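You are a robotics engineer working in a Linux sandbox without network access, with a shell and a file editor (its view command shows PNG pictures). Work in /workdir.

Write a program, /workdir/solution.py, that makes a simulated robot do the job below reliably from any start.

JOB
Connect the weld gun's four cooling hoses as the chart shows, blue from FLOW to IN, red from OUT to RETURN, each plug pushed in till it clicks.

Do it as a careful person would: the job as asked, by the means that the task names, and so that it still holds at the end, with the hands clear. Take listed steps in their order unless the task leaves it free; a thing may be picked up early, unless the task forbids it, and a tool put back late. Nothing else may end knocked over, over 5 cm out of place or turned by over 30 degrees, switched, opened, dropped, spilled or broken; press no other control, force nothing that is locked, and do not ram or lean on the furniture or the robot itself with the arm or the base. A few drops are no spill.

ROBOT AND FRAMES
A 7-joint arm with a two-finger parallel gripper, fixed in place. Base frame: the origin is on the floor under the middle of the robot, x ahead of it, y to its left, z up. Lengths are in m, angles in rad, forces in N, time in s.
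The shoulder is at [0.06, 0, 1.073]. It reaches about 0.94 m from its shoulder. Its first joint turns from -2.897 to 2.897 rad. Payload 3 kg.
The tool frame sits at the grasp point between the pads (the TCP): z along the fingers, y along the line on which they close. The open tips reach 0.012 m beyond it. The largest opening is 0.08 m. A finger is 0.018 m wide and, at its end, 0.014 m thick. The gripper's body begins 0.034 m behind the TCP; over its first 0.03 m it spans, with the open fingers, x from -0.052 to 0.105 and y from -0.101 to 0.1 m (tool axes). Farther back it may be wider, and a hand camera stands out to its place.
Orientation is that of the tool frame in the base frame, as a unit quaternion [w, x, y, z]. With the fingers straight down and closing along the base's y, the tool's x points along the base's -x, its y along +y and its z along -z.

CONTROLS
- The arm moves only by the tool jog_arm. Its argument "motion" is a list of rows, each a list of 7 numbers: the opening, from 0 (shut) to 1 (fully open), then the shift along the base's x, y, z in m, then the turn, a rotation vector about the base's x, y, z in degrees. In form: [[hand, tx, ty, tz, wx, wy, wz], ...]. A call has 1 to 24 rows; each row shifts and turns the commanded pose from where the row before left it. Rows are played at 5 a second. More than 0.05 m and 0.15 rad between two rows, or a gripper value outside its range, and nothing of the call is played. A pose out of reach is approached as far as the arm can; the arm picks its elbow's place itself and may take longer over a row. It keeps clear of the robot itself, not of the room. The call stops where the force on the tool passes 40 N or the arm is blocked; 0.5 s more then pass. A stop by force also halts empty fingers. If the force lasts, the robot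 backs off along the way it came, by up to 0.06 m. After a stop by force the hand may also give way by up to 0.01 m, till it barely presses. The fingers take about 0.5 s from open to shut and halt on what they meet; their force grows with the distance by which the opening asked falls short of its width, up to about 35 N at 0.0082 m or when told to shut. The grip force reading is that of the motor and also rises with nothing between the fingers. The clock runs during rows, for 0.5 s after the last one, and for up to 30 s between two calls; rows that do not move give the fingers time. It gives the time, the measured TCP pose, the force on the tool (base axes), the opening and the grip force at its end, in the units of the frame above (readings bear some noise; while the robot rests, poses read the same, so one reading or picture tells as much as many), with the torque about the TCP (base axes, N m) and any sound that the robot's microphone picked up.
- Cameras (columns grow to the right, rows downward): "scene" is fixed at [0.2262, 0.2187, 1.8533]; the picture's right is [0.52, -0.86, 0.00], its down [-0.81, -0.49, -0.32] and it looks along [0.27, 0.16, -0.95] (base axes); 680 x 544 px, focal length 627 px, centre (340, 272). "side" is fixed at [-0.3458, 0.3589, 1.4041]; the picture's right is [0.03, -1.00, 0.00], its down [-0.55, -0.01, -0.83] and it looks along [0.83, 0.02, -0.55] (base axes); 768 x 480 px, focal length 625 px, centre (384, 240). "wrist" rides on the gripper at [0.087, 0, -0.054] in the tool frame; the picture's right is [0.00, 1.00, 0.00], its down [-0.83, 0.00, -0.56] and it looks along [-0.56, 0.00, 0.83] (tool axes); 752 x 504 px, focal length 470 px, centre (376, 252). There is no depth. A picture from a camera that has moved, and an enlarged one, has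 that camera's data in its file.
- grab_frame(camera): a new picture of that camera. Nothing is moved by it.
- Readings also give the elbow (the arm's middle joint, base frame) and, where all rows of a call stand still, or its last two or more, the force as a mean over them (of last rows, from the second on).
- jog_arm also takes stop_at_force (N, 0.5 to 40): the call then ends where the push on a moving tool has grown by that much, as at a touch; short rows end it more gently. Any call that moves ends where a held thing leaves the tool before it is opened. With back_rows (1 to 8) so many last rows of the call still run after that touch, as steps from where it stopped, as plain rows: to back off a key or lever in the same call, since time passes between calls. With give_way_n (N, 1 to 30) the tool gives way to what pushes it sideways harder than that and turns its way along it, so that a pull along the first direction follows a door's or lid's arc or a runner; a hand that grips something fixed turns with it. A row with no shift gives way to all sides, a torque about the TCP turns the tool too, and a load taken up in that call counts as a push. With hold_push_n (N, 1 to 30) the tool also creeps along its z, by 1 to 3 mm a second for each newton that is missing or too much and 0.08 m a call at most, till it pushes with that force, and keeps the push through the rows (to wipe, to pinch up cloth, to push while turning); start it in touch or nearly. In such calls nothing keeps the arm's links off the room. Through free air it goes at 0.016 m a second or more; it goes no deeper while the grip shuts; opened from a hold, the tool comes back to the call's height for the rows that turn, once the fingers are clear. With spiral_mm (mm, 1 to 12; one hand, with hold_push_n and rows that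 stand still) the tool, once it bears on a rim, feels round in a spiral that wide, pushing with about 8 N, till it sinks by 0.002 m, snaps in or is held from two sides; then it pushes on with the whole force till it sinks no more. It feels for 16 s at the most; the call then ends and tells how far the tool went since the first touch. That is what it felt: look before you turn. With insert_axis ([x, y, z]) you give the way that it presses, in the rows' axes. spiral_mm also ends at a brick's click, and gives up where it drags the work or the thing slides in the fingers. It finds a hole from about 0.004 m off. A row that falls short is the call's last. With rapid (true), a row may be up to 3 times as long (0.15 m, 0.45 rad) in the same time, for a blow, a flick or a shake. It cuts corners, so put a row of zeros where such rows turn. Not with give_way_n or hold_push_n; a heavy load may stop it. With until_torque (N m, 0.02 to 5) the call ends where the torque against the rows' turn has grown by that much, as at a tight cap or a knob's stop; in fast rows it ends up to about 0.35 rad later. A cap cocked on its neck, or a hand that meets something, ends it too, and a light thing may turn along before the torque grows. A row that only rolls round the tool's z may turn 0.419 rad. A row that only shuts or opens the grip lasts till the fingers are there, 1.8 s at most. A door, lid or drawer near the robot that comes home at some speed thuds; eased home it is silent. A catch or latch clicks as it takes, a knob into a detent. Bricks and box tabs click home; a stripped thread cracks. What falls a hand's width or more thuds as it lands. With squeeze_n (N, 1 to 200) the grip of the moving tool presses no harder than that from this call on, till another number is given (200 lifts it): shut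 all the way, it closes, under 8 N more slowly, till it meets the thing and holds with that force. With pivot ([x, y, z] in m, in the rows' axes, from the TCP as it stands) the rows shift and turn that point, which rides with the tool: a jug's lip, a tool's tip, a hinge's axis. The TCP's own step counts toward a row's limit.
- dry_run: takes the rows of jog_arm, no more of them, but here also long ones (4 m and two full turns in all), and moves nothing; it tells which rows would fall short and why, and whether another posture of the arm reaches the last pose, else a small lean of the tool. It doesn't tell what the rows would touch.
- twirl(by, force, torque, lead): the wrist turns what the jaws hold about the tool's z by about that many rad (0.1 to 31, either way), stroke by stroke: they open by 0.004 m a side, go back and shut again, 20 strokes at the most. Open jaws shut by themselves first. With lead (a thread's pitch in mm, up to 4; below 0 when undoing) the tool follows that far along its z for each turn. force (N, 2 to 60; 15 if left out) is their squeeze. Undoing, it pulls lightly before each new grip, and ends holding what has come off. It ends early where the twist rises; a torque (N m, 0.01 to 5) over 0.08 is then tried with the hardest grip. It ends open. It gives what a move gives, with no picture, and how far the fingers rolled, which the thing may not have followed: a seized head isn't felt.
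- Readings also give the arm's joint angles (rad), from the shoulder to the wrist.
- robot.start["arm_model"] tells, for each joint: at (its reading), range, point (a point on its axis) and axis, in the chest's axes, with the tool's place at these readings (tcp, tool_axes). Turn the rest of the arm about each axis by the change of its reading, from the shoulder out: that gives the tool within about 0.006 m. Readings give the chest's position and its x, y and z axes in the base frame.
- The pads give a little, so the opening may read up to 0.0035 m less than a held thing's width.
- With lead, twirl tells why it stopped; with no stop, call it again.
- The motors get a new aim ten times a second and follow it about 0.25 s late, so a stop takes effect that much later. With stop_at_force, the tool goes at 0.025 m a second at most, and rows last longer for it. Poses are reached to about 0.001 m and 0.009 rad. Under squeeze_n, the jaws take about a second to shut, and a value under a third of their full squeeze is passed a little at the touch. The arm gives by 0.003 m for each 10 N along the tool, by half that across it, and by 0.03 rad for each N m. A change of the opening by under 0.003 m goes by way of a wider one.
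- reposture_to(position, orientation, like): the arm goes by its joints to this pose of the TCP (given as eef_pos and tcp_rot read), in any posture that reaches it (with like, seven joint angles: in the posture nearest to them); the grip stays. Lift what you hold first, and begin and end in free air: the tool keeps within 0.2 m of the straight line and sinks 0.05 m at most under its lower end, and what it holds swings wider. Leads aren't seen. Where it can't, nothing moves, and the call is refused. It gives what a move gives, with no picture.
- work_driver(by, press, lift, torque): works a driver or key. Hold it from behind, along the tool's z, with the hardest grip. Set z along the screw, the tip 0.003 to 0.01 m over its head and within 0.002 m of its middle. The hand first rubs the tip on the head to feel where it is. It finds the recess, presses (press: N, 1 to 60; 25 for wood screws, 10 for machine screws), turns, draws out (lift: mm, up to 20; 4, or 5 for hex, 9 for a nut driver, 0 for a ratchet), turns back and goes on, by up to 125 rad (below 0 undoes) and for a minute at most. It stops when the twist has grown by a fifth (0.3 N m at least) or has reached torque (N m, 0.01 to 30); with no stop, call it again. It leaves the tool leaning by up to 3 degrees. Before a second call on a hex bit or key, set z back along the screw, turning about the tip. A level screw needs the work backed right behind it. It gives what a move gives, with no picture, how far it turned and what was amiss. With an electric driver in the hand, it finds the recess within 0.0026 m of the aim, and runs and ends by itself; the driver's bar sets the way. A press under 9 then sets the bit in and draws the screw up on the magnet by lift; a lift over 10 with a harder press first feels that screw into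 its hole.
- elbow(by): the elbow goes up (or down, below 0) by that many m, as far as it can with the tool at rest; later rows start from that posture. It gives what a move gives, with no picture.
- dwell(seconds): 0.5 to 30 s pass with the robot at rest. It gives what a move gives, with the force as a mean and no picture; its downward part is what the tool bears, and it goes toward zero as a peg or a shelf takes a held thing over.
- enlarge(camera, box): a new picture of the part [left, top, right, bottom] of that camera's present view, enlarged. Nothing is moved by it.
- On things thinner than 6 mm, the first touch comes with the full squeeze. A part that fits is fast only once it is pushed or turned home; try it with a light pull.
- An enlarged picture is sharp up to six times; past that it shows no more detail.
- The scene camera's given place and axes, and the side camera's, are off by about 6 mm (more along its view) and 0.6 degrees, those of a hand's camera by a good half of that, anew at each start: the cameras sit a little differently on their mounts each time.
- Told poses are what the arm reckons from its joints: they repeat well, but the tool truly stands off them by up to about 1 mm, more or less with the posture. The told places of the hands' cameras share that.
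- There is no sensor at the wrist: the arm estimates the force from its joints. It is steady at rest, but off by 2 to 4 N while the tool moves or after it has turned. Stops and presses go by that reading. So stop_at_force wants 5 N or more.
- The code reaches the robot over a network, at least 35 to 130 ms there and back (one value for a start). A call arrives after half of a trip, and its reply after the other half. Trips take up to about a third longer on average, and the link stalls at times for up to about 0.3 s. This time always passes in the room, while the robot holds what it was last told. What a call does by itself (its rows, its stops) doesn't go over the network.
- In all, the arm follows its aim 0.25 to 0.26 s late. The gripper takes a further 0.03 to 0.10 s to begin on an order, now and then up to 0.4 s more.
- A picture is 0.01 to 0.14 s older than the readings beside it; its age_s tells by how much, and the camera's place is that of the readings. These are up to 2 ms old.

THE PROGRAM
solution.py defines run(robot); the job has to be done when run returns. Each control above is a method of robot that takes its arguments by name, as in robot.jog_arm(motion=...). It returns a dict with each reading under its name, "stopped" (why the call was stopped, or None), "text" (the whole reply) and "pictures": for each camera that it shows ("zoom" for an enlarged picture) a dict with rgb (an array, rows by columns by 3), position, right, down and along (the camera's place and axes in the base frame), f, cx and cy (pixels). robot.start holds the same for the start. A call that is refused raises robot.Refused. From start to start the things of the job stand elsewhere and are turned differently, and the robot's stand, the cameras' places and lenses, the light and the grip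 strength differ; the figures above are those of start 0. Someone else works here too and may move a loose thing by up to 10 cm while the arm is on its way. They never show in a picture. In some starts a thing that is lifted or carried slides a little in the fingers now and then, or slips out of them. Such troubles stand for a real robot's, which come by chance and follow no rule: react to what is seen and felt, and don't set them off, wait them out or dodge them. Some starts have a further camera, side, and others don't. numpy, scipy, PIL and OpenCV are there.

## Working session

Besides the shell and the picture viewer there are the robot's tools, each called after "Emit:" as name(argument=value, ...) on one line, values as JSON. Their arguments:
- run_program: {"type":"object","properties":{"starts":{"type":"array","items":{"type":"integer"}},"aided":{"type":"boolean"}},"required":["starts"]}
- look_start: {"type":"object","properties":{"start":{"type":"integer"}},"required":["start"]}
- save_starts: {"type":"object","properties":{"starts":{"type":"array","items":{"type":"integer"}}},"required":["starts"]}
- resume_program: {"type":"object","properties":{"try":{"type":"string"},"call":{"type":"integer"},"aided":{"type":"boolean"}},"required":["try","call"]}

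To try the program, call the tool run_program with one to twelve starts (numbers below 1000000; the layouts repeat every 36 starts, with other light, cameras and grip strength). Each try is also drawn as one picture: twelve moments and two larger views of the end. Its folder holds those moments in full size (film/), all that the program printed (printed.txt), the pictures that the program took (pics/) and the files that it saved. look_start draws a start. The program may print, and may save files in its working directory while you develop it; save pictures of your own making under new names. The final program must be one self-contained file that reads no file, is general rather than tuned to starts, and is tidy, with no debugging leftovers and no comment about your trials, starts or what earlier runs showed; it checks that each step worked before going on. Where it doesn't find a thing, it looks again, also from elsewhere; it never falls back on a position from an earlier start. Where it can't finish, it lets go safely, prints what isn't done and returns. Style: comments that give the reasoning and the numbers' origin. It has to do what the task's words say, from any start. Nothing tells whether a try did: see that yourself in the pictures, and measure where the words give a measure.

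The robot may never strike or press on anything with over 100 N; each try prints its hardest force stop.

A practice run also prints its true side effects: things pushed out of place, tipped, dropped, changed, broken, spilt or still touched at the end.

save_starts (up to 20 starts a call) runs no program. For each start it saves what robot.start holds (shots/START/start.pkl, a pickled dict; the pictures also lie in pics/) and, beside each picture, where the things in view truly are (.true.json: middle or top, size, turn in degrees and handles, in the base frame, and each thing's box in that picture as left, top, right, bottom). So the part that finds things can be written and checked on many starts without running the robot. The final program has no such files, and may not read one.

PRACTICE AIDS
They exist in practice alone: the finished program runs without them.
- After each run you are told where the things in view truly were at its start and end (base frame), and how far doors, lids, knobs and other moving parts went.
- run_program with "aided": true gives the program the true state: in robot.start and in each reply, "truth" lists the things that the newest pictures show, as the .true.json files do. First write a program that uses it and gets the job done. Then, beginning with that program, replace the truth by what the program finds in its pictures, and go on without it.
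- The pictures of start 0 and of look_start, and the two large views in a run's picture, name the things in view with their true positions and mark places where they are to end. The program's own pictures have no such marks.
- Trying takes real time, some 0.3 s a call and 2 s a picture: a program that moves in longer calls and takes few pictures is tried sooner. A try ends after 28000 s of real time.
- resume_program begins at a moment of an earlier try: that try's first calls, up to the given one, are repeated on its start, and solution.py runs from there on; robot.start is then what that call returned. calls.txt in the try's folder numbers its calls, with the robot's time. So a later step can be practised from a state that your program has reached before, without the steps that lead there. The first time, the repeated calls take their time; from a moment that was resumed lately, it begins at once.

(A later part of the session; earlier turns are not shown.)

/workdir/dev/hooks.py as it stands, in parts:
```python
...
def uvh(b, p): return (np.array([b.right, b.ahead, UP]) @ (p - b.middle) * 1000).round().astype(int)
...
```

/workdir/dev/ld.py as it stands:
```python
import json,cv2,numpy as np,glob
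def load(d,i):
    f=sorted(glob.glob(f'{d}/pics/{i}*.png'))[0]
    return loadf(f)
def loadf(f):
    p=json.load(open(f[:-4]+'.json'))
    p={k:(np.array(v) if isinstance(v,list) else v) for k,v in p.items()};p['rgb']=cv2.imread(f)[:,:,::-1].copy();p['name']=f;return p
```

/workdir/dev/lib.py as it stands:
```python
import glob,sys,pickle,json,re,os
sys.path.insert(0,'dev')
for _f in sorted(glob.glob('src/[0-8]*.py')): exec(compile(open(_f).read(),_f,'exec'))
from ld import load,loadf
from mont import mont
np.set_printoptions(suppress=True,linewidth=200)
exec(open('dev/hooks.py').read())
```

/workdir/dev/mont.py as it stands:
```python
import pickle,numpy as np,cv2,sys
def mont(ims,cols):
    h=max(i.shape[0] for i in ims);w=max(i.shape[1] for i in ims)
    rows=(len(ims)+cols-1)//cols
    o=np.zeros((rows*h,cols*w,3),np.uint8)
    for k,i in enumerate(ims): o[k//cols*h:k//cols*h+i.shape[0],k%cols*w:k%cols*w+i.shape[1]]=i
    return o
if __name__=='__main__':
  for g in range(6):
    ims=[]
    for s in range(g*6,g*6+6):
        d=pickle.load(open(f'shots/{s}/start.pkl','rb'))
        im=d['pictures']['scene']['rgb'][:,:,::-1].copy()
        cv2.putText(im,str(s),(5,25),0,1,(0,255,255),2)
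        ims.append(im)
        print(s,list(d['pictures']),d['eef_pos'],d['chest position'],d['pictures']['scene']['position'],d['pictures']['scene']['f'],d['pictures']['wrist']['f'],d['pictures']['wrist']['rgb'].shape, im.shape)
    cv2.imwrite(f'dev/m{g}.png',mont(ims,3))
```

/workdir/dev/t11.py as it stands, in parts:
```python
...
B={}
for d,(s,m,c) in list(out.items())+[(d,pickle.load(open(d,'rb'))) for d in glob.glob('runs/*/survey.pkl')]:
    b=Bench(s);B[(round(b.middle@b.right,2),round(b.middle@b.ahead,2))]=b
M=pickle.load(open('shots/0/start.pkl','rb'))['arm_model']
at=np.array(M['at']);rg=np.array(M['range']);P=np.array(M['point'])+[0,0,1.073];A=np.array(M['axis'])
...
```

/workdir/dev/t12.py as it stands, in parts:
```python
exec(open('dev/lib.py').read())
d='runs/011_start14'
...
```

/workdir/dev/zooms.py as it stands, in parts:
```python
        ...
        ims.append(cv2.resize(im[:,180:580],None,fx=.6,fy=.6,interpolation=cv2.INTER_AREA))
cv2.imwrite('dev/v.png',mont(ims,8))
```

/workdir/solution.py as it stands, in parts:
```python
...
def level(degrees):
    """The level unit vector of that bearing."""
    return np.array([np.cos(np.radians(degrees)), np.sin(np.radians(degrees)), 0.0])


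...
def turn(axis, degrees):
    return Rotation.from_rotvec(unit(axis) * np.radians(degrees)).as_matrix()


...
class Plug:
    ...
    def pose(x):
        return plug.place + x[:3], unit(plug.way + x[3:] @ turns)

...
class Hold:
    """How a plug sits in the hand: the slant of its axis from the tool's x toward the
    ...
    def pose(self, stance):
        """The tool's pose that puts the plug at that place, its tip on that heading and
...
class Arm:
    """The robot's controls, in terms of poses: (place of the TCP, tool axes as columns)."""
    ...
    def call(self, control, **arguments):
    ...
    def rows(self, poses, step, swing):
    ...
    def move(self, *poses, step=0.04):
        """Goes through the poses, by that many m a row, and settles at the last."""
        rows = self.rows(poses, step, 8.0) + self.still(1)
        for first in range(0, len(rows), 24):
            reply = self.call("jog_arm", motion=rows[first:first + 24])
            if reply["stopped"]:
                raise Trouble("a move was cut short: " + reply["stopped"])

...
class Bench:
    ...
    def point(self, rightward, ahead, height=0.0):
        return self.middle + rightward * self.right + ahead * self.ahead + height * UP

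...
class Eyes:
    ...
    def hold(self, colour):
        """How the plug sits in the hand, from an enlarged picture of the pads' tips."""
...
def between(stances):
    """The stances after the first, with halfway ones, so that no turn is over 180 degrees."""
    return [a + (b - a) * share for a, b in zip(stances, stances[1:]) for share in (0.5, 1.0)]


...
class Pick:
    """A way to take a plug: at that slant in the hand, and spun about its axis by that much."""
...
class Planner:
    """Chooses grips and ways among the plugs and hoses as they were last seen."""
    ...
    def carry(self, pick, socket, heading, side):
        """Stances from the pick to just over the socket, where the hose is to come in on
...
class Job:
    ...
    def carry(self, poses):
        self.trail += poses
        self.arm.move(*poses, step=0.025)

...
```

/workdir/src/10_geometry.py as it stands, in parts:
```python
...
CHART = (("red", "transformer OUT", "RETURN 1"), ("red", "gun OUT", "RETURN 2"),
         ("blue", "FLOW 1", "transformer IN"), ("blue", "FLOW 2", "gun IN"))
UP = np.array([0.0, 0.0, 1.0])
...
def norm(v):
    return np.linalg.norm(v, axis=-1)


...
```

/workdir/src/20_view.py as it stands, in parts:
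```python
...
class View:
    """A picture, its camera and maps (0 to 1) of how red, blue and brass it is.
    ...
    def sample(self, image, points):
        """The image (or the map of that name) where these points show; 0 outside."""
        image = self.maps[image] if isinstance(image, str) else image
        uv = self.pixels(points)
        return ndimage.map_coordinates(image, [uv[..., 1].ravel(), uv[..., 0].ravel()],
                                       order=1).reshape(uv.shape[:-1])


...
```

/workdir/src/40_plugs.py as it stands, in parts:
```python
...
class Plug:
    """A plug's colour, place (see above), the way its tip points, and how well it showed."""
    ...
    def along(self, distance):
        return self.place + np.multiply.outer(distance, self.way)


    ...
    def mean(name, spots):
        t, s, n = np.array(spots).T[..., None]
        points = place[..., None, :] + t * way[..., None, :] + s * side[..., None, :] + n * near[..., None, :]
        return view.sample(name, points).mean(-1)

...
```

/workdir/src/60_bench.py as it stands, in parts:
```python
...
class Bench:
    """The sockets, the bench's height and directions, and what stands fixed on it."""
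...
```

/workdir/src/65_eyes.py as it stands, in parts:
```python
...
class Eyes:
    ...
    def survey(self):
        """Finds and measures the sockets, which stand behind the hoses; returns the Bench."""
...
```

```bash
cd /workdir && cat > dev/t13.py <<'E'
exec(open('dev/lib.py').read())
S={}
for f in glob.glob('runs/*/survey.pkl'):
    S[int(re.search(r'start(\d+)',f).group(1))%36]=Bench(pickle.load(open(f,'rb'))[0])
ims=[]
for k,b in sorted(S.items()):
    p=loadf('shots/%d/pics/000_scene.png'%k);v=View(p)
    U,V=np.meshgrid(np.arange(-.75,.75,.0035),np.arange(.15,-.45,-.0035))
    G=b.middle+U[...,None]*b.right+V[...,None]*b.ahead
    im=np.stack([v.sample(p['rgb'][:,:,c].astype(np.float32),G) for c in (2,1,0)],-1).astype(np.uint8).copy()
    for vv in (-.2,-.3,-.4): im[int((.15-vv)/.0035),::4]=(0,255,255)
    cv2.putText(im,'%d  %.2f %.2f'%(k,b.middle@b.right,b.middle@b.ahead),(3,14),0,.5,(0,255,255),1)
    ims.append(im)
cv2.imwrite('dev/v.png',mont(ims,3))
M=pickle.load(open('shots/0/start.pkl','rb'))['arm_model'];print(M['range'])
E
python3 dev/t13.py
cat > dev/t14.py <<'E'
exec(open('dev/lib.py').read())
def look_pics(d):
    F=sorted(glob.glob(d+'/pics/*wrist.json'),key=lambda f:int(os.path.basename(f).split('_')[0]));pos=[np.array(json.load(open(f))['position']) for f in F];i=0;prev=[]
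    for f in sorted(glob.glob(d+'/look*.pkl'))[:14]:
        cl,places,plugs=pickle.load(open(f,'rb'))
        got=prev[:len(places)-3] if len(places)>3 else []
        try:
          for pl in places[len(got):]:
            while norm(pos[i]-pl)>2e-4: i+=1
            got.append(F[i][:-5]+'.png');i+=1
        except IndexError: return
        prev=got
        yield cl,got,plugs
A=[];B=[]
for d in sorted(glob.glob('runs/01[01]*')):
    s,mt,cast=pickle.load(open(d+'/survey.pkl','rb'))
    for k,(cl,fs,_) in enumerate(look_pics(d)):
        vs=[View(loadf(f),cast,mt) for f in fs[-3:]]
        for c,*pair in CHART:
            for n in pair:
                p=Plug(c,s[n],-UP,n);pts=p.along(np.linspace(-.027,-.012,6))
                sc=[v.sample(c,pts).mean() for v in vs if v.sample('seen',pts).min()>.99]
                if len(sc)>1: (A if n in cl else B).append((round(float(np.median(sc)),2),np.round(sc,2).tolist(),d[5:],k+1,n))
print(len(A),len(B))
for x in sorted(A)[:10]: print(x[0],np.round(x[1],2),x[2:])
print()
for x in sorted(B)[-14:]: print(x[0],np.round(x[1],2),x[2:])
E
python3 dev/t14.py
```

```text
[[-2.86234, 2.86234], [-1.72788, 1.72788], [-2.86234, 2.86234], [0.10472, 3.03687], [-2.86234, 2.86234], [-0.57596, 3.12414], [-3.64774, 2.07694]]
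270 342
0.8 [0.8  1.   0.05] ('011_start10', 11, 'transformer IN')
1.0 [0.16 1.   1.  ] ('011_start14', 11, 'FLOW 1')
1.0 [0.18 1.   1.  ] ('010_start3', 11, 'transformer IN')
1.0 [0.21 1.   1.  ] ('011_start4', 11, 'transformer IN')
1.0 [0.48 1.   1.  ] ('011_start2', 14, 'transformer IN')
1.0 [0.53 1.   1.  ] ('011_start2', 14, 'RETURN 1')
1.0 [0.55 1.   1.  ] ('011_start10', 12, 'RETURN 1')
1.0 [0.56 1.   1.  ] ('011_start2', 10, 'RETURN 1')
1.0 [0.56 1.   1.  ] ('011_start4', 11, 'RETURN 1')
1.0 [0.58 1.   1.  ] ('010_start3', 11, 'RETURN 1')

0.0 [0.   0.   0.41] ('011_start14', 9, 'transformer IN')
0.0 [0.   0.05 0.  ] ('010_start3', 10, 'gun IN')
0.0 [0.   0.97 0.  ] ('011_start1', 9, 'gun IN')
0.0 [0.01 0.   0.  ] ('011_start16', 6, 'RETURN 1')
0.0 [0.19 0.   0.  ] ('011_start14', 2, 'RETURN 1')
0.0 [0.27 0.   0.  ] ('011_start10', 11, 'gun IN')
0.0 [0.31 0.   0.  ] ('011_start2', 2, 'RETURN 1')
0.0 [0.4 0.  0. ] ('011_start2', 13, 'gun IN')
0.0 [0.45 0.   0.  ] ('011_start4', 10, 'gun IN')
0.0 [0.63 0.   0.  ] ('010_start3', 2, 'RETURN 1')
0.0 [0.65 0.   0.  ] ('011_start4', 2, 'RETURN 1')
1.0 [1.   1.   0.88] ('011_start14', 9, 'transformer OUT')
1.0 [1. 1. 1.] ('011_start14', 8, 'transformer OUT')
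1.0 [1. 1. 1.] ('011_start2', 9, 'transformer IN')
```

View /workdir/dev/v.png

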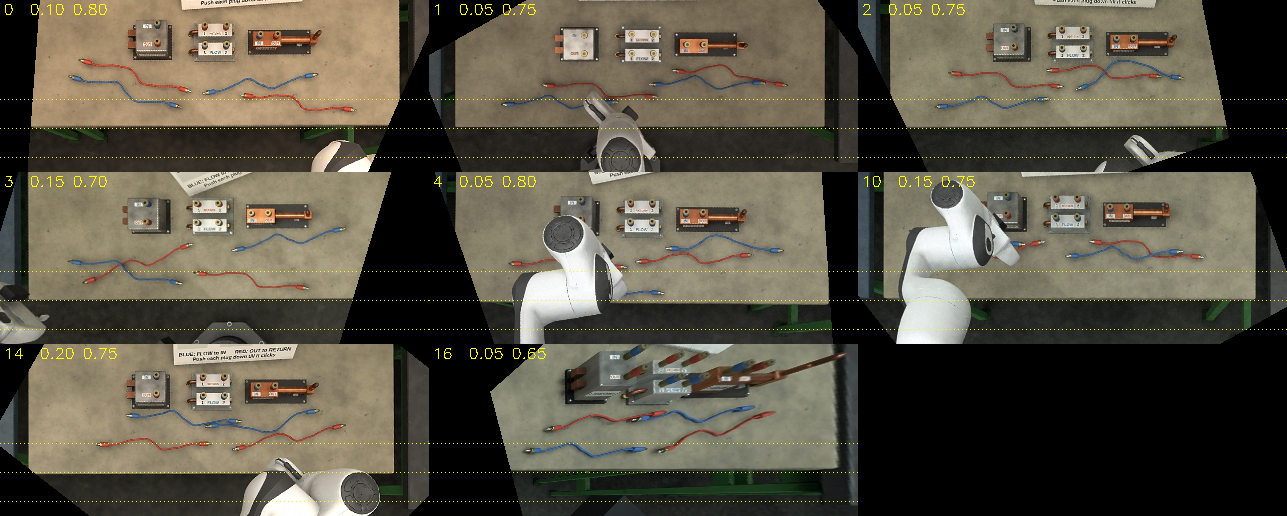

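```bash
cd /workdir && cat > dev/exp.py <<'E'

def run(robot):
    s,mt,cast=pickle.loads(%r)
    b=Bench(s);arm=Arm(robot);arm.opening=0.0
    plug=Plug('red',b.point(.028,-.233,.008),level(b.front+90-161))
    pick=Pick(b,plug,42,0);hold=Hold(39.1,.007);pl=Planner(arm,b,[plug])
    print(np.round(arm.reading['joint angles'],2))
    for side in range(-190,-99,10):
        st=pl.carry(pick,'transformer OUT',b.front+90+130,b.front+90+side)
        r=robot.dry_run(motion=arm.rows([hold.pose(x) for x in between(st)],4,360))
        print(side,r['text'][:150].replace('\n',' '))
    st=pl.carry(pick,'transformer OUT',b.front+90+130,b.front+90-150)
    for x in between(st):
        try: arm.move(hold.pose(x),step=.025)
        except Trouble as t: print(t)
        print(uvh(b,x[:3]),x[3:].round(),np.round(arm.reading['joint angles'],1),np.round(arm.reading['elbow'],2),round(norm(arm.place-hold.pose(x)[0]),4))
    r=arm.call('elbow',by=0.3);print(np.round(r['joint angles'],1),r['elbow'],r['time'],r['text'][:200])
    arm.move(hold.pose(x));r=arm.reading;print(np.round(r['joint angles'],1),r['elbow'],r['time'])
E
python3 - <<'E'
import glob
src=''.join(open(f).read() for f in sorted(glob.glob('/workdir/src/*.py')))+open('/workdir/dev/hooks.py').read()
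open('/workdir/solution.py','w').write(src+open('/workdir/dev/exp.py').read()%open('/workdir/runs/011_start16/survey.pkl','rb').read())
E
```

```text
(no output)
```

Emit:
resume_program(try="011_start16", call=37)

```text
start 16: the program ran to its end; ended at 56 s after 20 calls; force stops 0; side effects: cool red hose a is still touched; picture: runs/012_start16/film.png
truly, at the start (base frame, m): blue hose middle [0.174, 0.427, 0.744]; blue hose plug middle [0.044, 0.554, 0.748], turned -134.0 degrees; blue hose plug middle [0.302, 0.299, 0.748], turned -134.0 degrees; red hose middle [0.296, 0.454, 0.749]; red hose plug middle [0.149, 0.557, 0.748], turned -127.0 degrees; red hose plug middle [0.437, 0.339, 0.748], turned -127.0 degrees; blue hose middle [0.513, 0.254, 0.744]; blue hose plug middle [0.376, 0.373, 0.748], turned -129.0 degrees; blue hose plug middle [0.655, 0.142, 0.748], turned -129.0 degrees; red hose middle [0.524, 0.16, 0.744]; red hose plug middle [0.361, 0.237, 0.748], turned -115.0 degrees; red hose plug middle [0.687, 0.081, 0.748], turned -115.0 degrees
truly, at the end (base frame, m): blue hose middle [0.174, 0.427, 0.744]; blue hose plug middle [0.044, 0.554, 0.748], turned -134.0 degrees; blue hose plug middle [0.302, 0.299, 0.748], turned -134.0 degrees; red hose middle [0.296, 0.454, 0.749]; red hose plug middle [0.149, 0.557, 0.748], turned -127.0 degrees; red hose plug middle [0.437, 0.339, 0.748], turned -127.0 degrees; blue hose middle [0.513, 0.254, 0.744]; blue hose plug middle [0.376, 0.373, 0.748], turned -129.0 degrees; blue hose plug middle [0.655, 0.142, 0.748], turned -129.0 degrees; red hose middle [0.35, 0.352, 0.939]; red hose plug middle [0.317, 0.436, 1.0], turned 165.0 degrees; red hose plug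 middle [0.364, 0.321, 0.766], turned 71.0 degrees; hose chart middle [0.705, 0.563, 0.873], turned -57.0 degrees
  66 -220  164] [-206.   20. -206.] [ 0.8 -0.1 -0.3  2.6  0.3  0.9  0.7] [0.12 0.02 1.39] 0.0006
[ 104 -207  270] [-206.   40. -206.] [ 0.7 -0.3 -0.2  2.5 -0.1  0.9  1. ] [ 0.05 -0.03  1.4 ] 0.0005
[ -25 -159  270] [-240.   48. -200.] [ 0.6 -0.4  0.2  2.8 -0.3  0.3  1.7] [ 0.01 -0.02  1.39] 0.0004
      call 4 51.5 jog_arm  {'out of reach, approached as far as the arm can': "row 6 (row 6: the arm would meet the robot's body; short by 0.019 m and 0.052 rad)"} [-0.4, -0.7, 1.5] [0.311, 0.4266, 1.029]
[-153 -111  270] [-275.   55. -195.] [-0.1 -0.7  1.3  2.7 -0.3  0.2  2.1] [-0.12  0.1   1.33] 0.0199
      call 5 52.3 jog_arm  {'out of reach, approached as far as the arm can': "row 1 (row 1: the arm would meet the robot's body; short by 0.011 m and 0.035 rad)"} [-3.5, 0.1, 1.4] [0.3095, 0.4301, 1.0206]
[-153 -111  215] [-275.   62. -195.] [-0.1 -0.7  1.3  2.7 -0.3  0.2  2.1] [-0.12  0.11  1.32] 0.0486
      call 6 53.1 jog_arm  {'out of reach, approached as far as the arm can': "row 1 (row 1: the arm would meet the robot's body; short by 0.01 m and 0.017 rad)"} [-3.6, 1.1, 0.8] [0.3093, 0.4315, 1.0108]
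[-153 -111  160] [-275.   70. -195.] [-0.2 -0.7  1.4  2.7 -0.3  0.2  2.1] [-0.12  0.11  1.32] 0.0913
      call 7 54.0 jog_arm  {'out of reach, approached as far as the arm can': "row 1 (row 1: the arm would meet the robot's body; short by 0.021 m and 0.07 rad)"} [-3.4, 1.1, 0.8] [0.3091, 0.4316, 1.0107]
[-173  -71  137] [-275.   80. -195.] [-0.2 -0.7  1.4  2.7 -0.3  0.2  2.1] [-0.12  0.11  1.32] 0.1281
      call 8 54.8 jog_arm  {'out of reach, approached as far as the arm can': "row 1 (row 1: the arm would meet the robot's body; short by 0.025 m and 0.087 rad)"} [-3.3, 1.3, 0.6] [0.3091, 0.4316, 1.0107]
[-193  -32  115] [-275.   90. -195.] [-0.2 -0.7  1.4  2.7 -0.3  0.2  2.1] [-0.12  0.11  1.32] 0.1738
      call 9 55.7 elbow  {'out of reach, approached as far as the arm can': 'row 1'} [-3.4, 1.0, 0.5] [0.3091, 0.4316, 1.0107]
[-0.2 -0.7  1.4  2.7 -0.3  0.2  2.1] [-0.121, 0.1141, 1.3201] 55.7 time: 55.7
eef_pos: [0.3091, 0.4316, 1.0107]
tcp_rot: [0.378, 0.237, 0.873, 0.195]
force: [-3.4, 1.0, 0.5]
moment: [-0.23, -0.07, -0.26]
width: 0.0147
gripper_force: 36.2
joint angles: [-0.176, -0.731
      call 10 56.5 jog_arm  {'out of reach, approached as far as the arm can': "row 1 (row 1: the arm would meet the robot's body; short by 0.035 m and 0.122 rad)"} [-3.4, 1.0, 0.4] [0.3091, 0.4316, 1.0107]
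[-0.2 -0.7  1.4  2.7 -0.3  0.2  2.1] [-0.121, 0.1141, 1.3201] 56.5
```

```bash
cd /workdir && head -12 runs/012_start16/log.txt | cut -c1-190; grep -h "out of reach" runs/01[01]*/log.txt | cut -c1-200
```

```text
      call 69 111.4 jog_arm  {'out of reach, approached as far as the arm can': 'row 7 (row 7: joint 5, 6 at its end (1 is at the shoulder); short by 0.011 m and 0.017 rad)'} [1.4, 1.8, 0.3] [0.5736, 
      call 95 162.2 jog_arm  {'out of reach, approached as far as the arm can': 'row 5 (row 5: the arm is stretched; short by 0.01 m and 0.0 rad)'} [1.8, 0.7, -0.1] [0.7854, 0.1571, 1.006]
      call 179 287.4 jog_arm  {'out of reach, approached as far as the arm can': 'row 3 (row 3: the arm is stretched; short by 0.017 m and 0.0 rad)'} [-3.5, 0.9, -0.6] [0.4198, 0.6741, 0.8606]
      call 180 289.1 jog_arm  {'out of reach, approached as far as the arm can': 'row 6 (row 6: the arm is stretched; short by 0.011 m and 0.0 rad)'} [-4.6, -0.5, 0.0] [0.4199, 0.6725, 1.0291]
      call 93 144.3 jog_arm  {'out of reach, approached as far as the arm can': 'row 4 (row 4: the arm is stretched; short by 0.0 m and 0.0 rad)'} [-1.2, 6.4, 10.3] [0.7836, 0.2722, 0.8308]
      call 97 156.5 jog_arm  {'out of reach, approached as far as the arm can': 'row 4 (row 4: the arm is stretched; short by 0.0 m and 0.0 rad)'} [-0.8, 6.1, 13.9] [0.7833, 0.2727, 0.8305]
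      call 101 164.6 jog_arm stopped in row 4: it sank and bears again, or is held from two sides; the commanded pose i {'out of reach, approached as far as the arm can': 'row 4 (row 4: the arm is str
      call 103 166.6 jog_arm  {'out of reach, approached as far as the arm can': 'row 1 (row 1: the arm is stretched; short by 0.009 m and 0.0 rad)'} [0.2, 4.9, 1.9] [0.785, 0.2657, 0.8294]
      call 104 168.9 jog_arm  {'out of reach, approached as far as the arm can': 'row 8 (row 8: the arm is stretched; short by 0.009 m and 0.0 rad)'} [-0.8, 5.6, 2.3] [0.7839, 0.2654, 1.0338]
      call 197 318.0 jog_arm  {'out of reach, approached as far as the arm can': 'row 3 (row 3: the arm is stretched; short by 0.015 m and 0.0 rad)'} [-0.6, 0.9, 0.2] [0.417, 0.6754, 0.861]
      call 198 320.0 jog_arm  {'out of reach, approached as far as the arm can': 'row 6 (row 6: the arm is stretched; short by 0.021 m and 0.0 rad)'} [-0.7, 0.1, 0.1] [0.4164, 0.6736, 1.0205]
      call 233 364.2 jog_arm  {'out of reach, approached as far as the arm can': 'row 4 (row 4: the arm is stretched; short by 0.007 m and 0.0 rad)'} [0.4, -0.3, -1.5] [0.402, 0.6855, 0.8743]
      call 234 366.2 jog_arm  {'out of reach, approached as far as the arm can': 'row 5 (row 5: the arm is stretched; short by 0.01 m and 0.0 rad)'} [-0.1, 0.7, 0.4] [0.401, 0.6835, 1.0056]
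      call 95 137.9 jog_arm  {'out of reach, approached as far as the arm can': 'row 4 (row 4: the arm is stretched; short by 0.009 m and 0.0 rad)'} [1.9, 0.4, 2.8] [0.769, 0.332, 0.8557]
      call 96 139.8 jog_arm  {'out of reach, approached as far as the arm can': 'row 7 (row 7: the arm is stretched; short by 0.019 m and 0.0 rad)'} [2.1, -0.2, 3.3] [0.767, 0.3316, 1.0248]
      call 120 177.2 jog_arm  {'out of reach, approached as far as the arm can': 'row 6 (row 6: joint 6 at its end (1 is at the shoulder); short by 0.007 m and 0.0 rad)'} [0.3, 2.6, 2.9] [0.5763, 0.47head: cannot open 'runs/012_start16/log.txt' for reading: No such file or directory
```

```bash
cd /workdir && head -12 runs/012_start16/printed.txt | cut -c1-190; grep -h -B1 "SEAT" runs/01[01]*/log.txt | grep -v '^--' | paste - - | sed 's/back.*res//' | awk '{$1="";$2="";print}' | cut -c1-120 | sort -t S -k2 | head -70
```

```text
[ 0.7   0.36 -0.26  2.41  0.77  1.05  0.29]
-190 would fall short: row 4, 5, 6, 7 (row 4: the arm would meet the robot's body; short by 0.003 m and 0.0 rad; another posture of the arm reaches the las
-180 would fall short: row 5, 6, 7, 8 (row 5: the arm would meet the robot's body; short by 0.05 m and 0.122 rad; another posture of the arm reaches the la
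-170 would fall short: row 5, 6, 7, 8 (row 5: the arm would meet the robot's body; short by 0.048 m and 0.122 rad; another posture of the arm reaches the l
-160 would fall short: row 4, 5, 6, 7, 8 (row 4: the arm would meet the robot's body; short by 0.009 m and 0.017 rad; another posture of the arm reaches th
-150 would fall short: row 4, 5, 6, 7, 8 (row 4: the arm would meet the robot's body; short by 0.018 m and 0.052 rad; another posture of the arm reaches th
-140 would fall short: row 4, 5, 6, 7, 8 (row 4: the arm would meet the robot's body; short by 0.023 m and 0.087 rad; another posture of the arm reaches th
-130 would fall short: row 8 (row 8: joint 5, 6 at its end (1 is at the shoulder); short by 0.011 m and 0.035 rad; another posture of the arm reaches the l
-120 would fall short: row 4, 5 (row 4: the arm would meet the robot's body; short by 0.008 m and 0.035 rad; another posture of the arm reaches the last po
-110 would fall short: row 4, 5, 6, 7 (row 4: joint 6 at its end (1 is at the shoulder); short by 0.062 m and 0.332 rad; another posture of the arm reaches
-100 would fall short: row 4, 5, 6, 7, 8 (row 4: the arm would meet the robot's body; short by 0.064 m and 0.384 rad; another posture of the arm reaches th
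[  66 -220  164] [-206.   20. -206.] [ 0.8 -0.1 -0.3  2.6  0.3  0.9  0.7] [0.12 0.02 1.39] 0.0006
  144.3 jog_arm {'out of reach, approached as far as the arm can': 'row 4 (row 4: the arm is stretched; short by 0.0 m a
  156.5 jog_arm {'out of reach, approached as far as the arm can': 'row 4 (row 4: the arm is stretched; short by 0.0 m a
  164.6 jog_arm stopped in row 4: it sank and bears again, or is held from two sides; the commanded pose i {'out of reac
  slant 37.4 0.09 0.0146 [ 0.6 0.6 0.2 1.9 1.6 0.4 -2.2] SEAT FLOW 1 [ 0. 0.4 -0.9] [0.0, -0.0004, -0.0064] [-1.9, 0.6, 
  slant 41.9 0.12 0.0149 [ 0.1 0.9 0.9 1.8 0.7 0. -1.7] SEAT FLOW 1 [ 0.2 0.2 -1.3] [-0.0001, -0.0002, -0.0063] [2.3, -0
  slant 41.5 0.13 0.015 [ 1.2 0.8 -0.7 1.9 1.9 0.7 -1.9] SEAT FLOW 1 [ 0.2 0.8 -0.9] [-0.0001, -0.0002, -0.0065] [3.7, -
  slant 41.9 0.09 0.0149 [ 2.7 -1.2 -2. 1.9 -0.5 0.3 -1.1] SEAT FLOW 1 [ 0.2 1.8 -0.4] [0.0001, -0.0002, -0.0091] [3.3, 
  slant 39.5 0.07 0.0149 [ 0.5 0.6 0.3 1.9 1.4 0.6 -2.2] SEAT FLOW 1 [ 0.4 -0.9 -1.5] [0.0003, -0.002, -0.0071] [-1.7, -
  slant 41.2 0.35 0.0149 [-0.7 1.4 1.1 2.2 -1.9 0.2 0.3] SEAT FLOW 1 [ 0.7 0.3 -0.9] [-0.0002, -0.0005, -0.0063] [-1.1, 
  slant 46.1 0.51 0.015 [ 1.3 0.8 -0.8 2. 2.1 0.8 -2.1] SEAT FLOW 1 [ 1.3 10.2 -32.3] [0.001, 0.0089, -0.0209] [3.5, -0.
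  slant 41.9 0.15 0.015 [ 2.7 -0.9 -2.1 2.2 0.4 0. -1.6] SEAT FLOW 1 [-0. 1. -1.1] [0.0, -0.0002, -0.006] [1.4, 0.0, -0.
  slant 38.7 0.07 0.0147 [ 0.9 0.7 -0.3 1.8 2.3 0.3 -2.3] SEAT FLOW 2 [ 0.4 0.6 -0.8] [-0.0001, -0.0001, -0.0062] [3.2, 
  slant 40.0 0.12 0.0146 [ 1.7 1. -1. 2. -0.4 0.3 1.7] SEAT FLOW 2 [ 1. -0.5 -0.3] [0.0016, -0.0017, -0.012] [-4.3, -0.1
  slant 41.3 0.05 0.0149 [ 1.1 0.8 -0.3 1.5 2.8 -0. -2.4] SEAT FLOW 2 [ 1.1 0.2 -1.2] [-0.0001, -0.0001, -0.0064] [2.6, 
  slant 40.3 0.20 0.015 [ 1.3 0.7 -0.5 1.8 2.9 0.1 -2.4] SEAT FLOW 2 [ 1.2 -0.1 -1.2] [0.0003, 0.0001, -0.0066] [-3.3, -
  slant 40.3 0.50 0.0147 [-1.1 -0.9 2. 2.3 2.6 0.5 -1.8] SEAT FLOW 2 [-0.9 0.5 -1.1] [-0.0004, -0.0003, -0.0061] [-0.5, 
  slant 40.5 0.06 0.015 [ 1.2 0.6 -0.6 2. 2.6 0.3 -2.3] SEAT FLOW 2 [-1.1 -0.8 -1.2] [-0.0014, -0.0008, -0.0136] [3.4, 1
  slant 39.1 0.36 0.015 [-0.3 1. 1. 1.9 -2.6 0.2 1.6] SEAT RETURN 1 [ 0.1 0.2 -1.2] [0.0, -0.0002, -0.006] [0.6, 0.1, 2.
  slant 41.2 0.06 0.0149 [-0.2 1.1 0.9 1.8 -0.1 0.1 -1.1] SEAT RETURN 1 [ 0.2 0.7 -1.5] [-0.0001, -0.0002, -0.0063] [-0.
  slant 38.3 0.25 0.0152 [ 1.5 0.9 -0.7 1.7 2.2 0.6 -1.9] SEAT RETURN 1 [ 0.8 0.2 -1.4] [0.0002, 0.0004, -0.0096] [-3.6,
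  slant 40.4 0.22 0.015 [ 0.5 0.9 0.1 1.4 1. 1.1 -2.1] SEAT RETURN 1 [-0.1 0.7 -1.1] [0.0005, -0.0003, -0.0061] [-0.5, 0
  slant 40.4 0.18 0.015 [ 0.2 0.9 0.3 1.5 -1.8 -0.5 1. ] SEAT RETURN 1 [-0.3 -0.8 -1.3] [-0.0002, -0.001, -0.0064] [2.1,
  slant 40.6 0.20 0.0149 [ 0.2 1.2 0.8 1.2 0.2 0.8 -1.7] SEAT RETURN 1 [-0.4 1.3 -0.8] [0.0005, -0.0002, -0.0063] [0.4, 
  slant 41.4 0.34 0.015 [ 0.4 0.9 0.3 1.5 0.9 0.8 -2. ] SEAT RETURN 1 [-0.7 1.5 -1.2] [0.0003, 0.0, -0.0061] [0.1, 0.5, 
  slant 36.3 0.14 0.0152 [ 0.5 1. 0.5 1.5 0.8 -0.5 -1. ] SEAT RETURN 2 [ 0.3 -0.1 -1. ] [-0.0004, -0.0002, -0.0063] [0.3
  slant 37.3 0.13 0.015 [ 1.2 0.9 -0.5 1.5 2.8 0. -2.3] SEAT RETURN 2 [ 0.3 -0.2 -1.2] [-0.0001, 0.0, -0.0059] [-1.4, -1
  slant 29.7 0.40 0.015 [ 0.9 0.7 -0.2 1.6 2.8 0.3 -2.8] SEAT RETURN 2 [ 0.6 -0.6 -2.1] [0.0007, -0.001, -0.0144] [-2.6,
  slant 34.6 0.11 0.015 [ 0.6 0.8 -0.1 1.4 2.5 0.1 -2.5] SEAT RETURN 2 [ 0.6 0.1 -0.8] [-0.0003, -0.0002, -0.0065] [1.3,
  slant 36.5 0.08 0.0149 [ 1.1 0.9 -0.6 1.5 2.7 0.1 -2.2] SEAT RETURN 2 [ 1.1 0.4 -0.7] [0.0008, 0.0001, -0.0127] [0.5, 
  slant 38.2 0.12 0.015 [ 1.2 0.8 -0.6 1.7 2.8 0.1 -2.3] SEAT RETURN 2 [-0.2 -0. -0.9] [-0.0002, -0.0004, -0.0061] [0.4,
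  slant 30.3 0.38 0.0147 [ 1.9 1.1 -1.1 2.1 2.9 0.5 -1.9] SEAT RETURN 2 [-0.7 0.8 -1.6] [0.0, -0.0007, -0.0092] [2.4, -1
  slant 40.4 0.24 0.0148 [ 1. 0.7 -0.5 1.8 2. 0.5 -2. ] SEAT gun IN [ 0.2 0.5 -0.7] [-0.0001, -0.0002, -0.006] [-2.6, 0.
  slant 37.4 0.32 0.0152 [ 1.2 0.9 -0.7 1.6 2.2 0.4 -1.8] SEAT gun IN [ 0.4 -0.1 -1. ] [-0.0001, -0.0005, -0.0061] [-0.3
  slant 29.3 0.55 0.0149 [ 0.3 0.7 0.1 1.7 2. 0.5 -2.4] SEAT gun IN [ 0.4 0.5 -0.9] [-0.0003, 0.0006, -0.009] [1.2, 1.4,
  slant 41.8 0.05 0.015 [ 0.5 0.6 -0.1 1.8 1.8 0.4 -2.1] SEAT gun IN [ 0.5 1.1 -0.9] [0.0005, 0.0009, -0.0062] [1.8, -1.
  slant 38.8 0.10 0.0152 [ 1. 0.7 -0.5 1.8 2.1 0.5 -2.1] SEAT gun IN [ 1. -0.3 -0.9] [0.0002, -0.0001, -0.007] [-2.2, 0.
  slant 39.1 0.05 0.0147 [ 1.3 0.6 -0.8 2.2 2.2 0.7 -2.2] SEAT gun IN [-0.2 0.3 -1.5] [-0.0001, -0.0002, -0.0093] [-3.0,
  slant 40.4 0.55 0.015 [ 0. 1. 0.2 1.1 0.7 1.4 -2.1] SEAT gun OUT [ 0.3 0.3 -0.8] [0.0011, 0.0003, -0.0062] [2.1, 0.7, 
  slant 40.5 0.24 0.0147 [ 2.7 -0.9 -2.3 1.7 0.2 0.9 -2. ] SEAT gun OUT [ 0.4 0.7 -0.6] [0.0001, -0.0003, -0.0062] [1.7,
  slant 42.2 0.16 0.0149 [ 0.1 1.2 0.5 0.9 0.4 1.2 -1.9] SEAT gun OUT [-0.1 1.6 -1.2] [-0.0009, 0.0016, -0.0142] [2.5, -
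  slant 38.9 0.54 0.015 [-0.1 1.2 0.5 1. 0.5 1.1 -1.8] SEAT gun OUT [-0.2 0.1 -0.9] [-0.0001, -0.0001, -0.0123] [1.3, 1.
  slant 41.8 0.51 0.015 [ 0.2 1. 0.2 1.2 0.7 1.2 -2.1] SEAT gun OUT [-0.5 0.9 -3.4] [0.0, 0.0, -0.01] [-3.9, -2.9, -2.4]
  slant 40.1 0.72 0.0147 [-0. 1. 0.5 1.2 0.5 1.1 -2. ] SEAT gun OUT [-0.8 0.8 -0.6] [0.0003, -0.0002, -0.0064] [-0.3, 0.
  slant 36.9 0.44 0.0147 [ 1.5 1.3 -0.6 0.8 -0.4 1.4 1.9] SEAT transformer IN [ 0.5 -0. -0.6] [-0.0005, -0.0002, -0.0061
  slant 39.2 0.08 0.0149 [ 1.4 1.1 -0.4 1. -0.6 1. 1.8] SEAT transformer IN [ 0.6 -0.5 -0.6] [-0.0003, 0.0009, -0.0094] 
  slant 37.9 0.19 0.0147 [ 2. 1. -0.9 1.5 -0.1 1.1 1.9] SEAT transformer IN [ 1. 0.3 -0.9] [0.0001, 0.0002, -0.0061] [-1
  slant 40.3 0.16 0.015 [ 1.5 1.2 -0.5 0.8 -0.4 1.4 2. ] SEAT transformer IN [ 1.4 -1. -1. ] [0.0001, 0.0001, -0.0095] [
  slant 40.1 0.07 0.015 [ 1.7 1.2 -1. 1.3 0. 1.1 1.7] SEAT transformer IN [ 1.5 -0.9 -0.6] [0.0004, -0.001, -0.0132] [-3
  slant 42.6 0.06 0.0152 [ 1.4 1.2 -0.4 0.9 -0.5 1.4 2. ] SEAT transformer IN [ 1.6 -1.3 -1.1] [0.0001, -0.0008, -0.0129
  slant 38.1 0.47 0.0152 [ 1.6 0.9 -0.7 1.5 -0.4 1. 2. ] SEAT transformer IN [-0.2 0.6 -0.7] [-0.0004, 0.0001, -0.0061] 
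  slant 39.1 0.68 0.0151 [ 1.6 1.2 -0.9 1.4 -0.1 1. 1.8] SEAT transformer IN [-3.3 3.5 -2.3] [-0.0038, 0.003, -0.0142] [
  slant 28.9 0.15 0.0146 [ 1.9 1.2 -1.1 2.2 -0.1 -0.5 1.2] SEAT transformer OUT [ 0.1 1.4 -3.9] [-0.0014, 0.0021, -0.015
  slant 41.6 0.10 0.0149 [-0.9 -1.1 2. 1.8 0.2 1. 1.8] SEAT transformer OUT [ 1. 0.2 -0.7] [-0.0003, 0.0003, -0.0093] [0
  slant 28.9 0.37 0.015 [ 2. 1.2 -1.1 1.5 0.1 1. 1.7] SEAT transformer OUT [ 1.2 -0.9 -0.4] [-0.0001, 0.0003, -0.0097] [
  slant 40.4 0.38 0.0149 [-1.3 -1. 2.1 1.8 -0. 0.6 1.6] SEAT transformer OUT [ 1.2 0.5 -2. ] [-0.0001, -0.0004, -0.0067]
  slant 41.5 0.13 0.0146 [-1.1 -1.2 2.1 1.5 0.2 0.9 1.6] SEAT transformer OUT [ 1.3 -0.3 -0.3] [-0.0006, 0.0004, -0.0116
  slant 41.5 0.41 0.0149 [ 2. 1.2 -1.1 1.7 0.2 0.7 1.5] SEAT transformer OUT [ 1.4 -0.2 -0.4] [-0.0003, 0.0001, -0.0063]
  slant 39.8 0.45 0.0149 [ 1.8 1.3 -1. 1.2 0.1 1.1 1.7] SEAT transformer OUT [ 1.5 -0.5 -0.5] [-0.0002, -0.0002, -0.0059
  slant 40.2 0.34 0.0152 [-1. -1. 2. 1.9 0. 0.7 1.7] SEAT transformer OUT [-0.1 0.6 -1.7] [-0.0003, 0.0, -0.0091] [2.4, 
```

```bash
cd /workdir && cat > dev/exp.py <<'E'

def swivel(arm, way):
    model, angles = arm.robot.start0["arm_model"], np.array(arm.reading["joint angles"])
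    axes, points = np.array(model["axis"], float), np.array(model["point"], float)
    for k, change in enumerate(angles - model["at"]):
        spin = turn(axes[k], np.degrees(change))
        axes[k + 1:], points[k + 1:] = axes[k + 1:] @ spin.T, points[k] + (points[k + 1:] - points[k]) @ spin.T
    idle = np.linalg.svd(np.c_[axes, np.cross(points, axes)].T)[2][-1]
    idle *= np.sign(idle @ way)
    like = angles + 0.5 * idle
    t=arm.reading['time']
    r=arm.call("reposture_to", position=arm.reading["eef_pos"], orientation=arm.reading["tcp_rot"], like=like.tolist())
    print('like',like.round(2),'got',np.round(r['joint angles'],2),np.round(r['elbow'],2),round(r['time']-t,1))
    return idle

def run(robot):
    s,mt,cast=pickle.loads(%r)
    robot.start0={'arm_model':%r}
    b=Bench(s);arm=Arm(robot);arm.opening=0.0
    plug=Plug('red',b.point(.028,-.233,.008),level(b.front+90-161))
    pick=Pick(b,plug,42,0);hold=Hold(39.1,.007);pl=Planner(arm,b,[plug])
    def test():
      o=[]
      for side in range(-180,-109,10):
        st=pl.carry(pick,'transformer OUT',b.front+90+130,b.front+90+side)
        r=robot.dry_run(motion=arm.rows([hold.pose(x) for x in between(st)],4,360))
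        o.append((side,int('would fall' not in r['text'])))
      print(o)
    way=np.array([1.,0,-1,0,0,0,0])
    for k in range(4):
        way=swivel(arm,way);test()
    way=-way
    for k in range(7):
        way=swivel(arm,way)
        if k>3: test()
E
cat > dev/mkexp.py <<'E'
import glob,pickle,sys
src=''.join(open(f).read() for f in sorted(glob.glob('/workdir/src/*.py')))+open('/workdir/dev/hooks.py').read()
open('/workdir/solution.py','w').write(src+open('/workdir/dev/exp.py').read()%(open('/workdir/runs/%s/survey.pkl'%sys.argv[1],'rb').read(),pickle.load(open('/workdir/shots/0/start.pkl','rb'))['arm_model']))
E
python3 dev/mkexp.py 011_start16
```

```text
(no output)
```

Emit:
resume_program(try="011_start16", call=37)

```text
start 16: the program ran to its end; ended at 62 s after 67 calls; force stops 0; side effects: cool red hose a is still touched; picture: runs/013_start16/film.png
truly, at the start (base frame, m): blue hose middle [0.174, 0.427, 0.744]; blue hose plug middle [0.044, 0.554, 0.748], turned -134.0 degrees; blue hose plug middle [0.302, 0.299, 0.748], turned -134.0 degrees; red hose middle [0.296, 0.454, 0.749]; red hose plug middle [0.149, 0.557, 0.748], turned -127.0 degrees; red hose plug middle [0.437, 0.339, 0.748], turned -127.0 degrees; blue hose middle [0.513, 0.254, 0.744]; blue hose plug middle [0.376, 0.373, 0.748], turned -129.0 degrees; blue hose plug middle [0.655, 0.142, 0.748], turned -129.0 degrees; red hose middle [0.524, 0.16, 0.744]; red hose plug middle [0.361, 0.237, 0.748], turned -115.0 degrees; red hose plug middle [0.687, 0.081, 0.748], turned -115.0 degrees
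truly, at the end (base frame, m): blue hose middle [0.174, 0.427, 0.744]; blue hose plug middle [0.044, 0.554, 0.748], turned -134.0 degrees; blue hose plug middle [0.302, 0.299, 0.748], turned -134.0 degrees; red hose middle [0.296, 0.454, 0.749]; red hose plug middle [0.149, 0.557, 0.748], turned -127.0 degrees; red hose plug middle [0.437, 0.339, 0.748], turned -127.0 degrees; blue hose middle [0.513, 0.254, 0.744]; blue hose plug middle [0.376, 0.373, 0.748], turned -129.0 degrees; blue hose plug middle [0.655, 0.142, 0.748], turned -129.0 degrees; red hose middle [0.522, 0.161, 0.765]; red hose plug middle [0.361, 0.237, 0.799], turned 45.0 degrees; red hose plug middle [0.683, 0.082, 0.748], turned 62.0 degrees
like [ 1.04  0.4  -0.6   2.4   0.88  1.13  0.21] got [ 1.08  0.44 -0.63  2.39  0.9   1.16  0.21] [0.19 0.15 1.33] 1.4
[(-180, 0), (-170, 0), (-160, 0), (-150, 0), (-140, 0), (-130, 0), (-120, 0), (-110, 0)]
like [ 1.4   0.54 -0.95  2.38  1.03  1.28  0.12] got [ 1.31  0.54 -0.86  2.38  1.01  1.28  0.14] [0.17 0.18 1.32] 1.9
[(-180, 0), (-170, 0), (-160, 0), (-150, 0), (-140, 0), (-130, 0), (-120, 0), (-110, 0)]
like [ 1.59  0.71 -1.15  2.36  1.16  1.45  0.04] got [ 1.49  0.7  -1.05  2.36  1.12  1.43  0.07] [0.15 0.23 1.29] 1.9
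[(-180, 0), (-170, 0), (-160, 0), (-150, 0), (-140, 0), (-130, 0), (-120, 0), (-110, 0)]
like [ 1.7   0.95 -1.28  2.34  1.29  1.65 -0.02] got [ 1.62  0.9  -1.19  2.34  1.25  1.61  0.01] [0.12 0.27 1.25] 1.8
[(-180, 0), (-170, 0), (-160, 0), (-150, 0), (-140, 0), (-130, 0), (-120, 0), (-110, 0)]
like [ 1.47  0.6  -1.02  2.36  1.07  1.34  0.09] got [ 1.38  0.59 -0.94  2.37  1.04  1.33  0.12] [0.17 0.2  1.31] 2.0
like [ 1.12  0.39 -0.67  2.39  0.88  1.14  0.21] got [ 1.06  0.43 -0.62  2.39  0.89  1.17  0.21] [0.2  0.14 1.33] 1.3
like [ 0.74  0.33 -0.3   2.41  0.76  1.05  0.3 ] got [ 0.72  0.36 -0.28  2.4   0.77  1.07  0.3 ] [0.22 0.11 1.34] 1.4
like [0.39 0.33 0.05 2.42 0.66 0.99 0.38] got [0.4  0.35 0.03 2.41 0.66 1.   0.38] [0.23 0.08 1.34] 1.3
like [0.06 0.35 0.36 2.43 0.55 0.94 0.46] got [0.07 0.37 0.35 2.42 0.54 0.95 0.46] [0.24 0.04 1.34] 1.4
[(-180, 0), (-170, 0), (-160, 0), (-150, 0), (-140, 0), (-130, 0), (-120, 0), (-110, 0)]
like [-0.26  0.41  0.67  2.44  0.4   0.89  0.56] got [-0.22  0.43  0.62  2.44  0.39  0.89  0.57] [0.26 0.   1.33] 2.0
[(-180, 0), (-170, 0), (-160, 0), (-150, 0), (-140, 0), (-130, 0), (-120, 0), (-110, 0)]
like [-0.54  0.52  0.91  2.45  0.2   0.84  0.71] got [-0.48  0.53  0.85  2.44  0.19  0.85  0.72] [ 0.27 -0.04  1.32] 1.9
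[(-180, 0), (-170, 0), (-160, 0), (-150, 0), (-140, 0), (-130, 0), (-120, 0), (-110, 0)]
```

```bash
cd /workdir && python3 - <<'E'
s=open('dev/exp.py').read()
i=s.index("    def test():")
s=s[:i]+'''    def test():
      for side in (-170,-150,-130):
        st=pl.carry(pick,'transformer OUT',b.front+90+130,b.front+90+side)
        r=robot.dry_run(motion=arm.rows([hold.pose(x) for x in between(st)],4,360))
        print(side,r['text'][:120])
        r=robot.dry_run(motion=arm.rows([hold.pose(x) for x in between(st)],.06,15)[:24])
        print(side,r['text'][:120])
    way=np.array([1.,0,-1,0,0,0,0])
    for k in range(3):
        way=swivel(arm,way)
    test()
    st=pl.carry(pick,'transformer OUT',b.front+90+130,b.front+90-150)
    for x in between(st)[:5]:
        arm.move(hold.pose(x),step=.025)
        print(uvh(b,x[:3]),x[3:].round(),np.round(arm.reading['joint angles'],1),np.round(arm.reading['elbow'],2),round(norm(arm.place-hold.pose(x)[0]),4))
    p,R=hold.pose(st[-3])
    for like in ([1.9,.9,-1.1,2.4,0,.6,1.6],):
        r=arm.call("reposture_to", position=p.tolist(), orientation=np.roll(Rotation.from_matrix(R).as_quat(), 1).tolist(), like=like)
        print(np.round(r['joint angles'],1),r['time'],r['stopped'])
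        print(robot.dry_run(motion=arm.rows([hold.pose(x) for x in between(st[-3:])],4,360))['text'][:150])
'''
open('dev/exp.py','w').write(s)
E
python3 dev/mkexp.py 011_start16
```

```text
(no output)
```

Emit:
resume_program(try="011_start16", call=37)

```text
start 16: the program crashed; ended at 55 s after 15 calls; force stops 0; side effects: cool red hose a is still touched; picture: runs/014_start16/film.png
truly, at the start (base frame, m): blue hose middle [0.174, 0.427, 0.744]; blue hose plug middle [0.044, 0.554, 0.748], turned -134.0 degrees; blue hose plug middle [0.302, 0.299, 0.748], turned -134.0 degrees; red hose middle [0.296, 0.454, 0.749]; red hose plug middle [0.149, 0.557, 0.748], turned -127.0 degrees; red hose plug middle [0.437, 0.339, 0.748], turned -127.0 degrees; blue hose middle [0.513, 0.254, 0.744]; blue hose plug middle [0.376, 0.373, 0.748], turned -129.0 degrees; blue hose plug middle [0.655, 0.142, 0.748], turned -129.0 degrees; red hose middle [0.524, 0.16, 0.744]; red hose plug middle [0.361, 0.237, 0.748], turned -115.0 degrees; red hose plug middle [0.687, 0.081, 0.748], turned -115.0 degrees
truly, at the end (base frame, m): blue hose middle [0.174, 0.427, 0.744]; blue hose plug middle [0.044, 0.554, 0.748], turned -134.0 degrees; blue hose plug middle [0.302, 0.299, 0.748], turned -134.0 degrees; red hose middle [0.296, 0.454, 0.749]; red hose plug middle [0.149, 0.557, 0.748], turned -127.0 degrees; red hose plug middle [0.437, 0.339, 0.748], turned -127.0 degrees; blue hose middle [0.513, 0.254, 0.744]; blue hose plug middle [0.376, 0.373, 0.748], turned -129.0 degrees; blue hose plug middle [0.655, 0.142, 0.748], turned -129.0 degrees; red hose middle [0.467, 0.226, 0.942]; red hose plug middle [0.39, 0.286, 1.016],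 turned 164.0 degrees; red hose plug middle [0.492, 0.208, 0.767], turned 132.0 degrees
 the arm would meet the robot's body; short by 0.024 m and 0.07 rad; an
-130 would fall short: row 8 (row 8: joint 5, 6 at its end (1 is at the shoulder); short by 0.011 m and 0.035 rad; another po
-130 would fall short: row 14 (row 14: joint 5, 6 at its end (1 is at the shoulder); short by 0.011 m and 0.035 rad; another 
[  66 -220  164] [-206.   20. -206.] [ 2.1  0.6 -1.7  2.5  0.9  1.2  0.3] [0.04 0.18 1.34] 0.0004
[ 104 -207  270] [-206.   40. -206.] [ 2.4  0.9 -2.   2.5  0.8  1.2  0.3] [-0.04  0.2   1.31] 0.0011
      call 6 53.1 jog_arm  {'out of reach, approached as far as the arm can': "row 5 (row 5: the arm would meet the robot's body; short by 0.02 m and 0.07 rad)"} [-1.2, 0.1, -0.4] [0.3885, 0.2815, 1.0299]
[ -25 -159  270] [-240.   48. -200.] [ 2.9  0.8 -2.1  2.7  1.   0.7  0.6] [-0.11  0.12  1.32] 0.043
      call 7 53.9 jog_arm  {'out of reach, approached as far as the arm can': "row 1 (row 1: the arm would meet the robot's body; short by 0.023 m and 0.07 rad)"} [-1.4, 0.4, -0.6] [0.3884, 0.2817, 1.0297]
[-153 -111  270] [-275.   55. -195.] [ 2.9  0.8 -2.1  2.7  1.   0.7  0.6] [-0.11  0.13  1.32] 0.1842
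      call 8 54.7 jog_arm  {'out of reach, approached as far as the arm can': "row 1 (row 1: the arm would meet the robot's body; short by 0.024 m and 0.07 rad)"} [-1.4, 0.2, -0.5] [0.3884, 0.2817, 1.0297]
[-153 -111  215] [-275.   62. -195.] [ 2.9  0.8 -2.1  2.7  1.   0.7  0.6] [-0.11  0.13  1.32] 0.194
Traceback (most recent call last):
  File "solution.py", line 567, in call
    reply = getattr(self.robot, control)(**arguments)
Refused: it found no way there; nothing moved

The above exception was the direct cause of the following exception:

Traceback (most recent call last):
  File "solution.py", line 1281, in run
    r=arm.call("reposture_to", position=p.tolist(), orientation=np.roll(Rotation.from_matrix(R).as_quat(), 1).tolist(), like=like)
  File "solution.py", line 569, in call
    raise Trouble("%s was refused: %s" % (control, refusal)) from refusal
<run_path>.Trouble: reposture_to was refused: it found no way there; nothing moved
```

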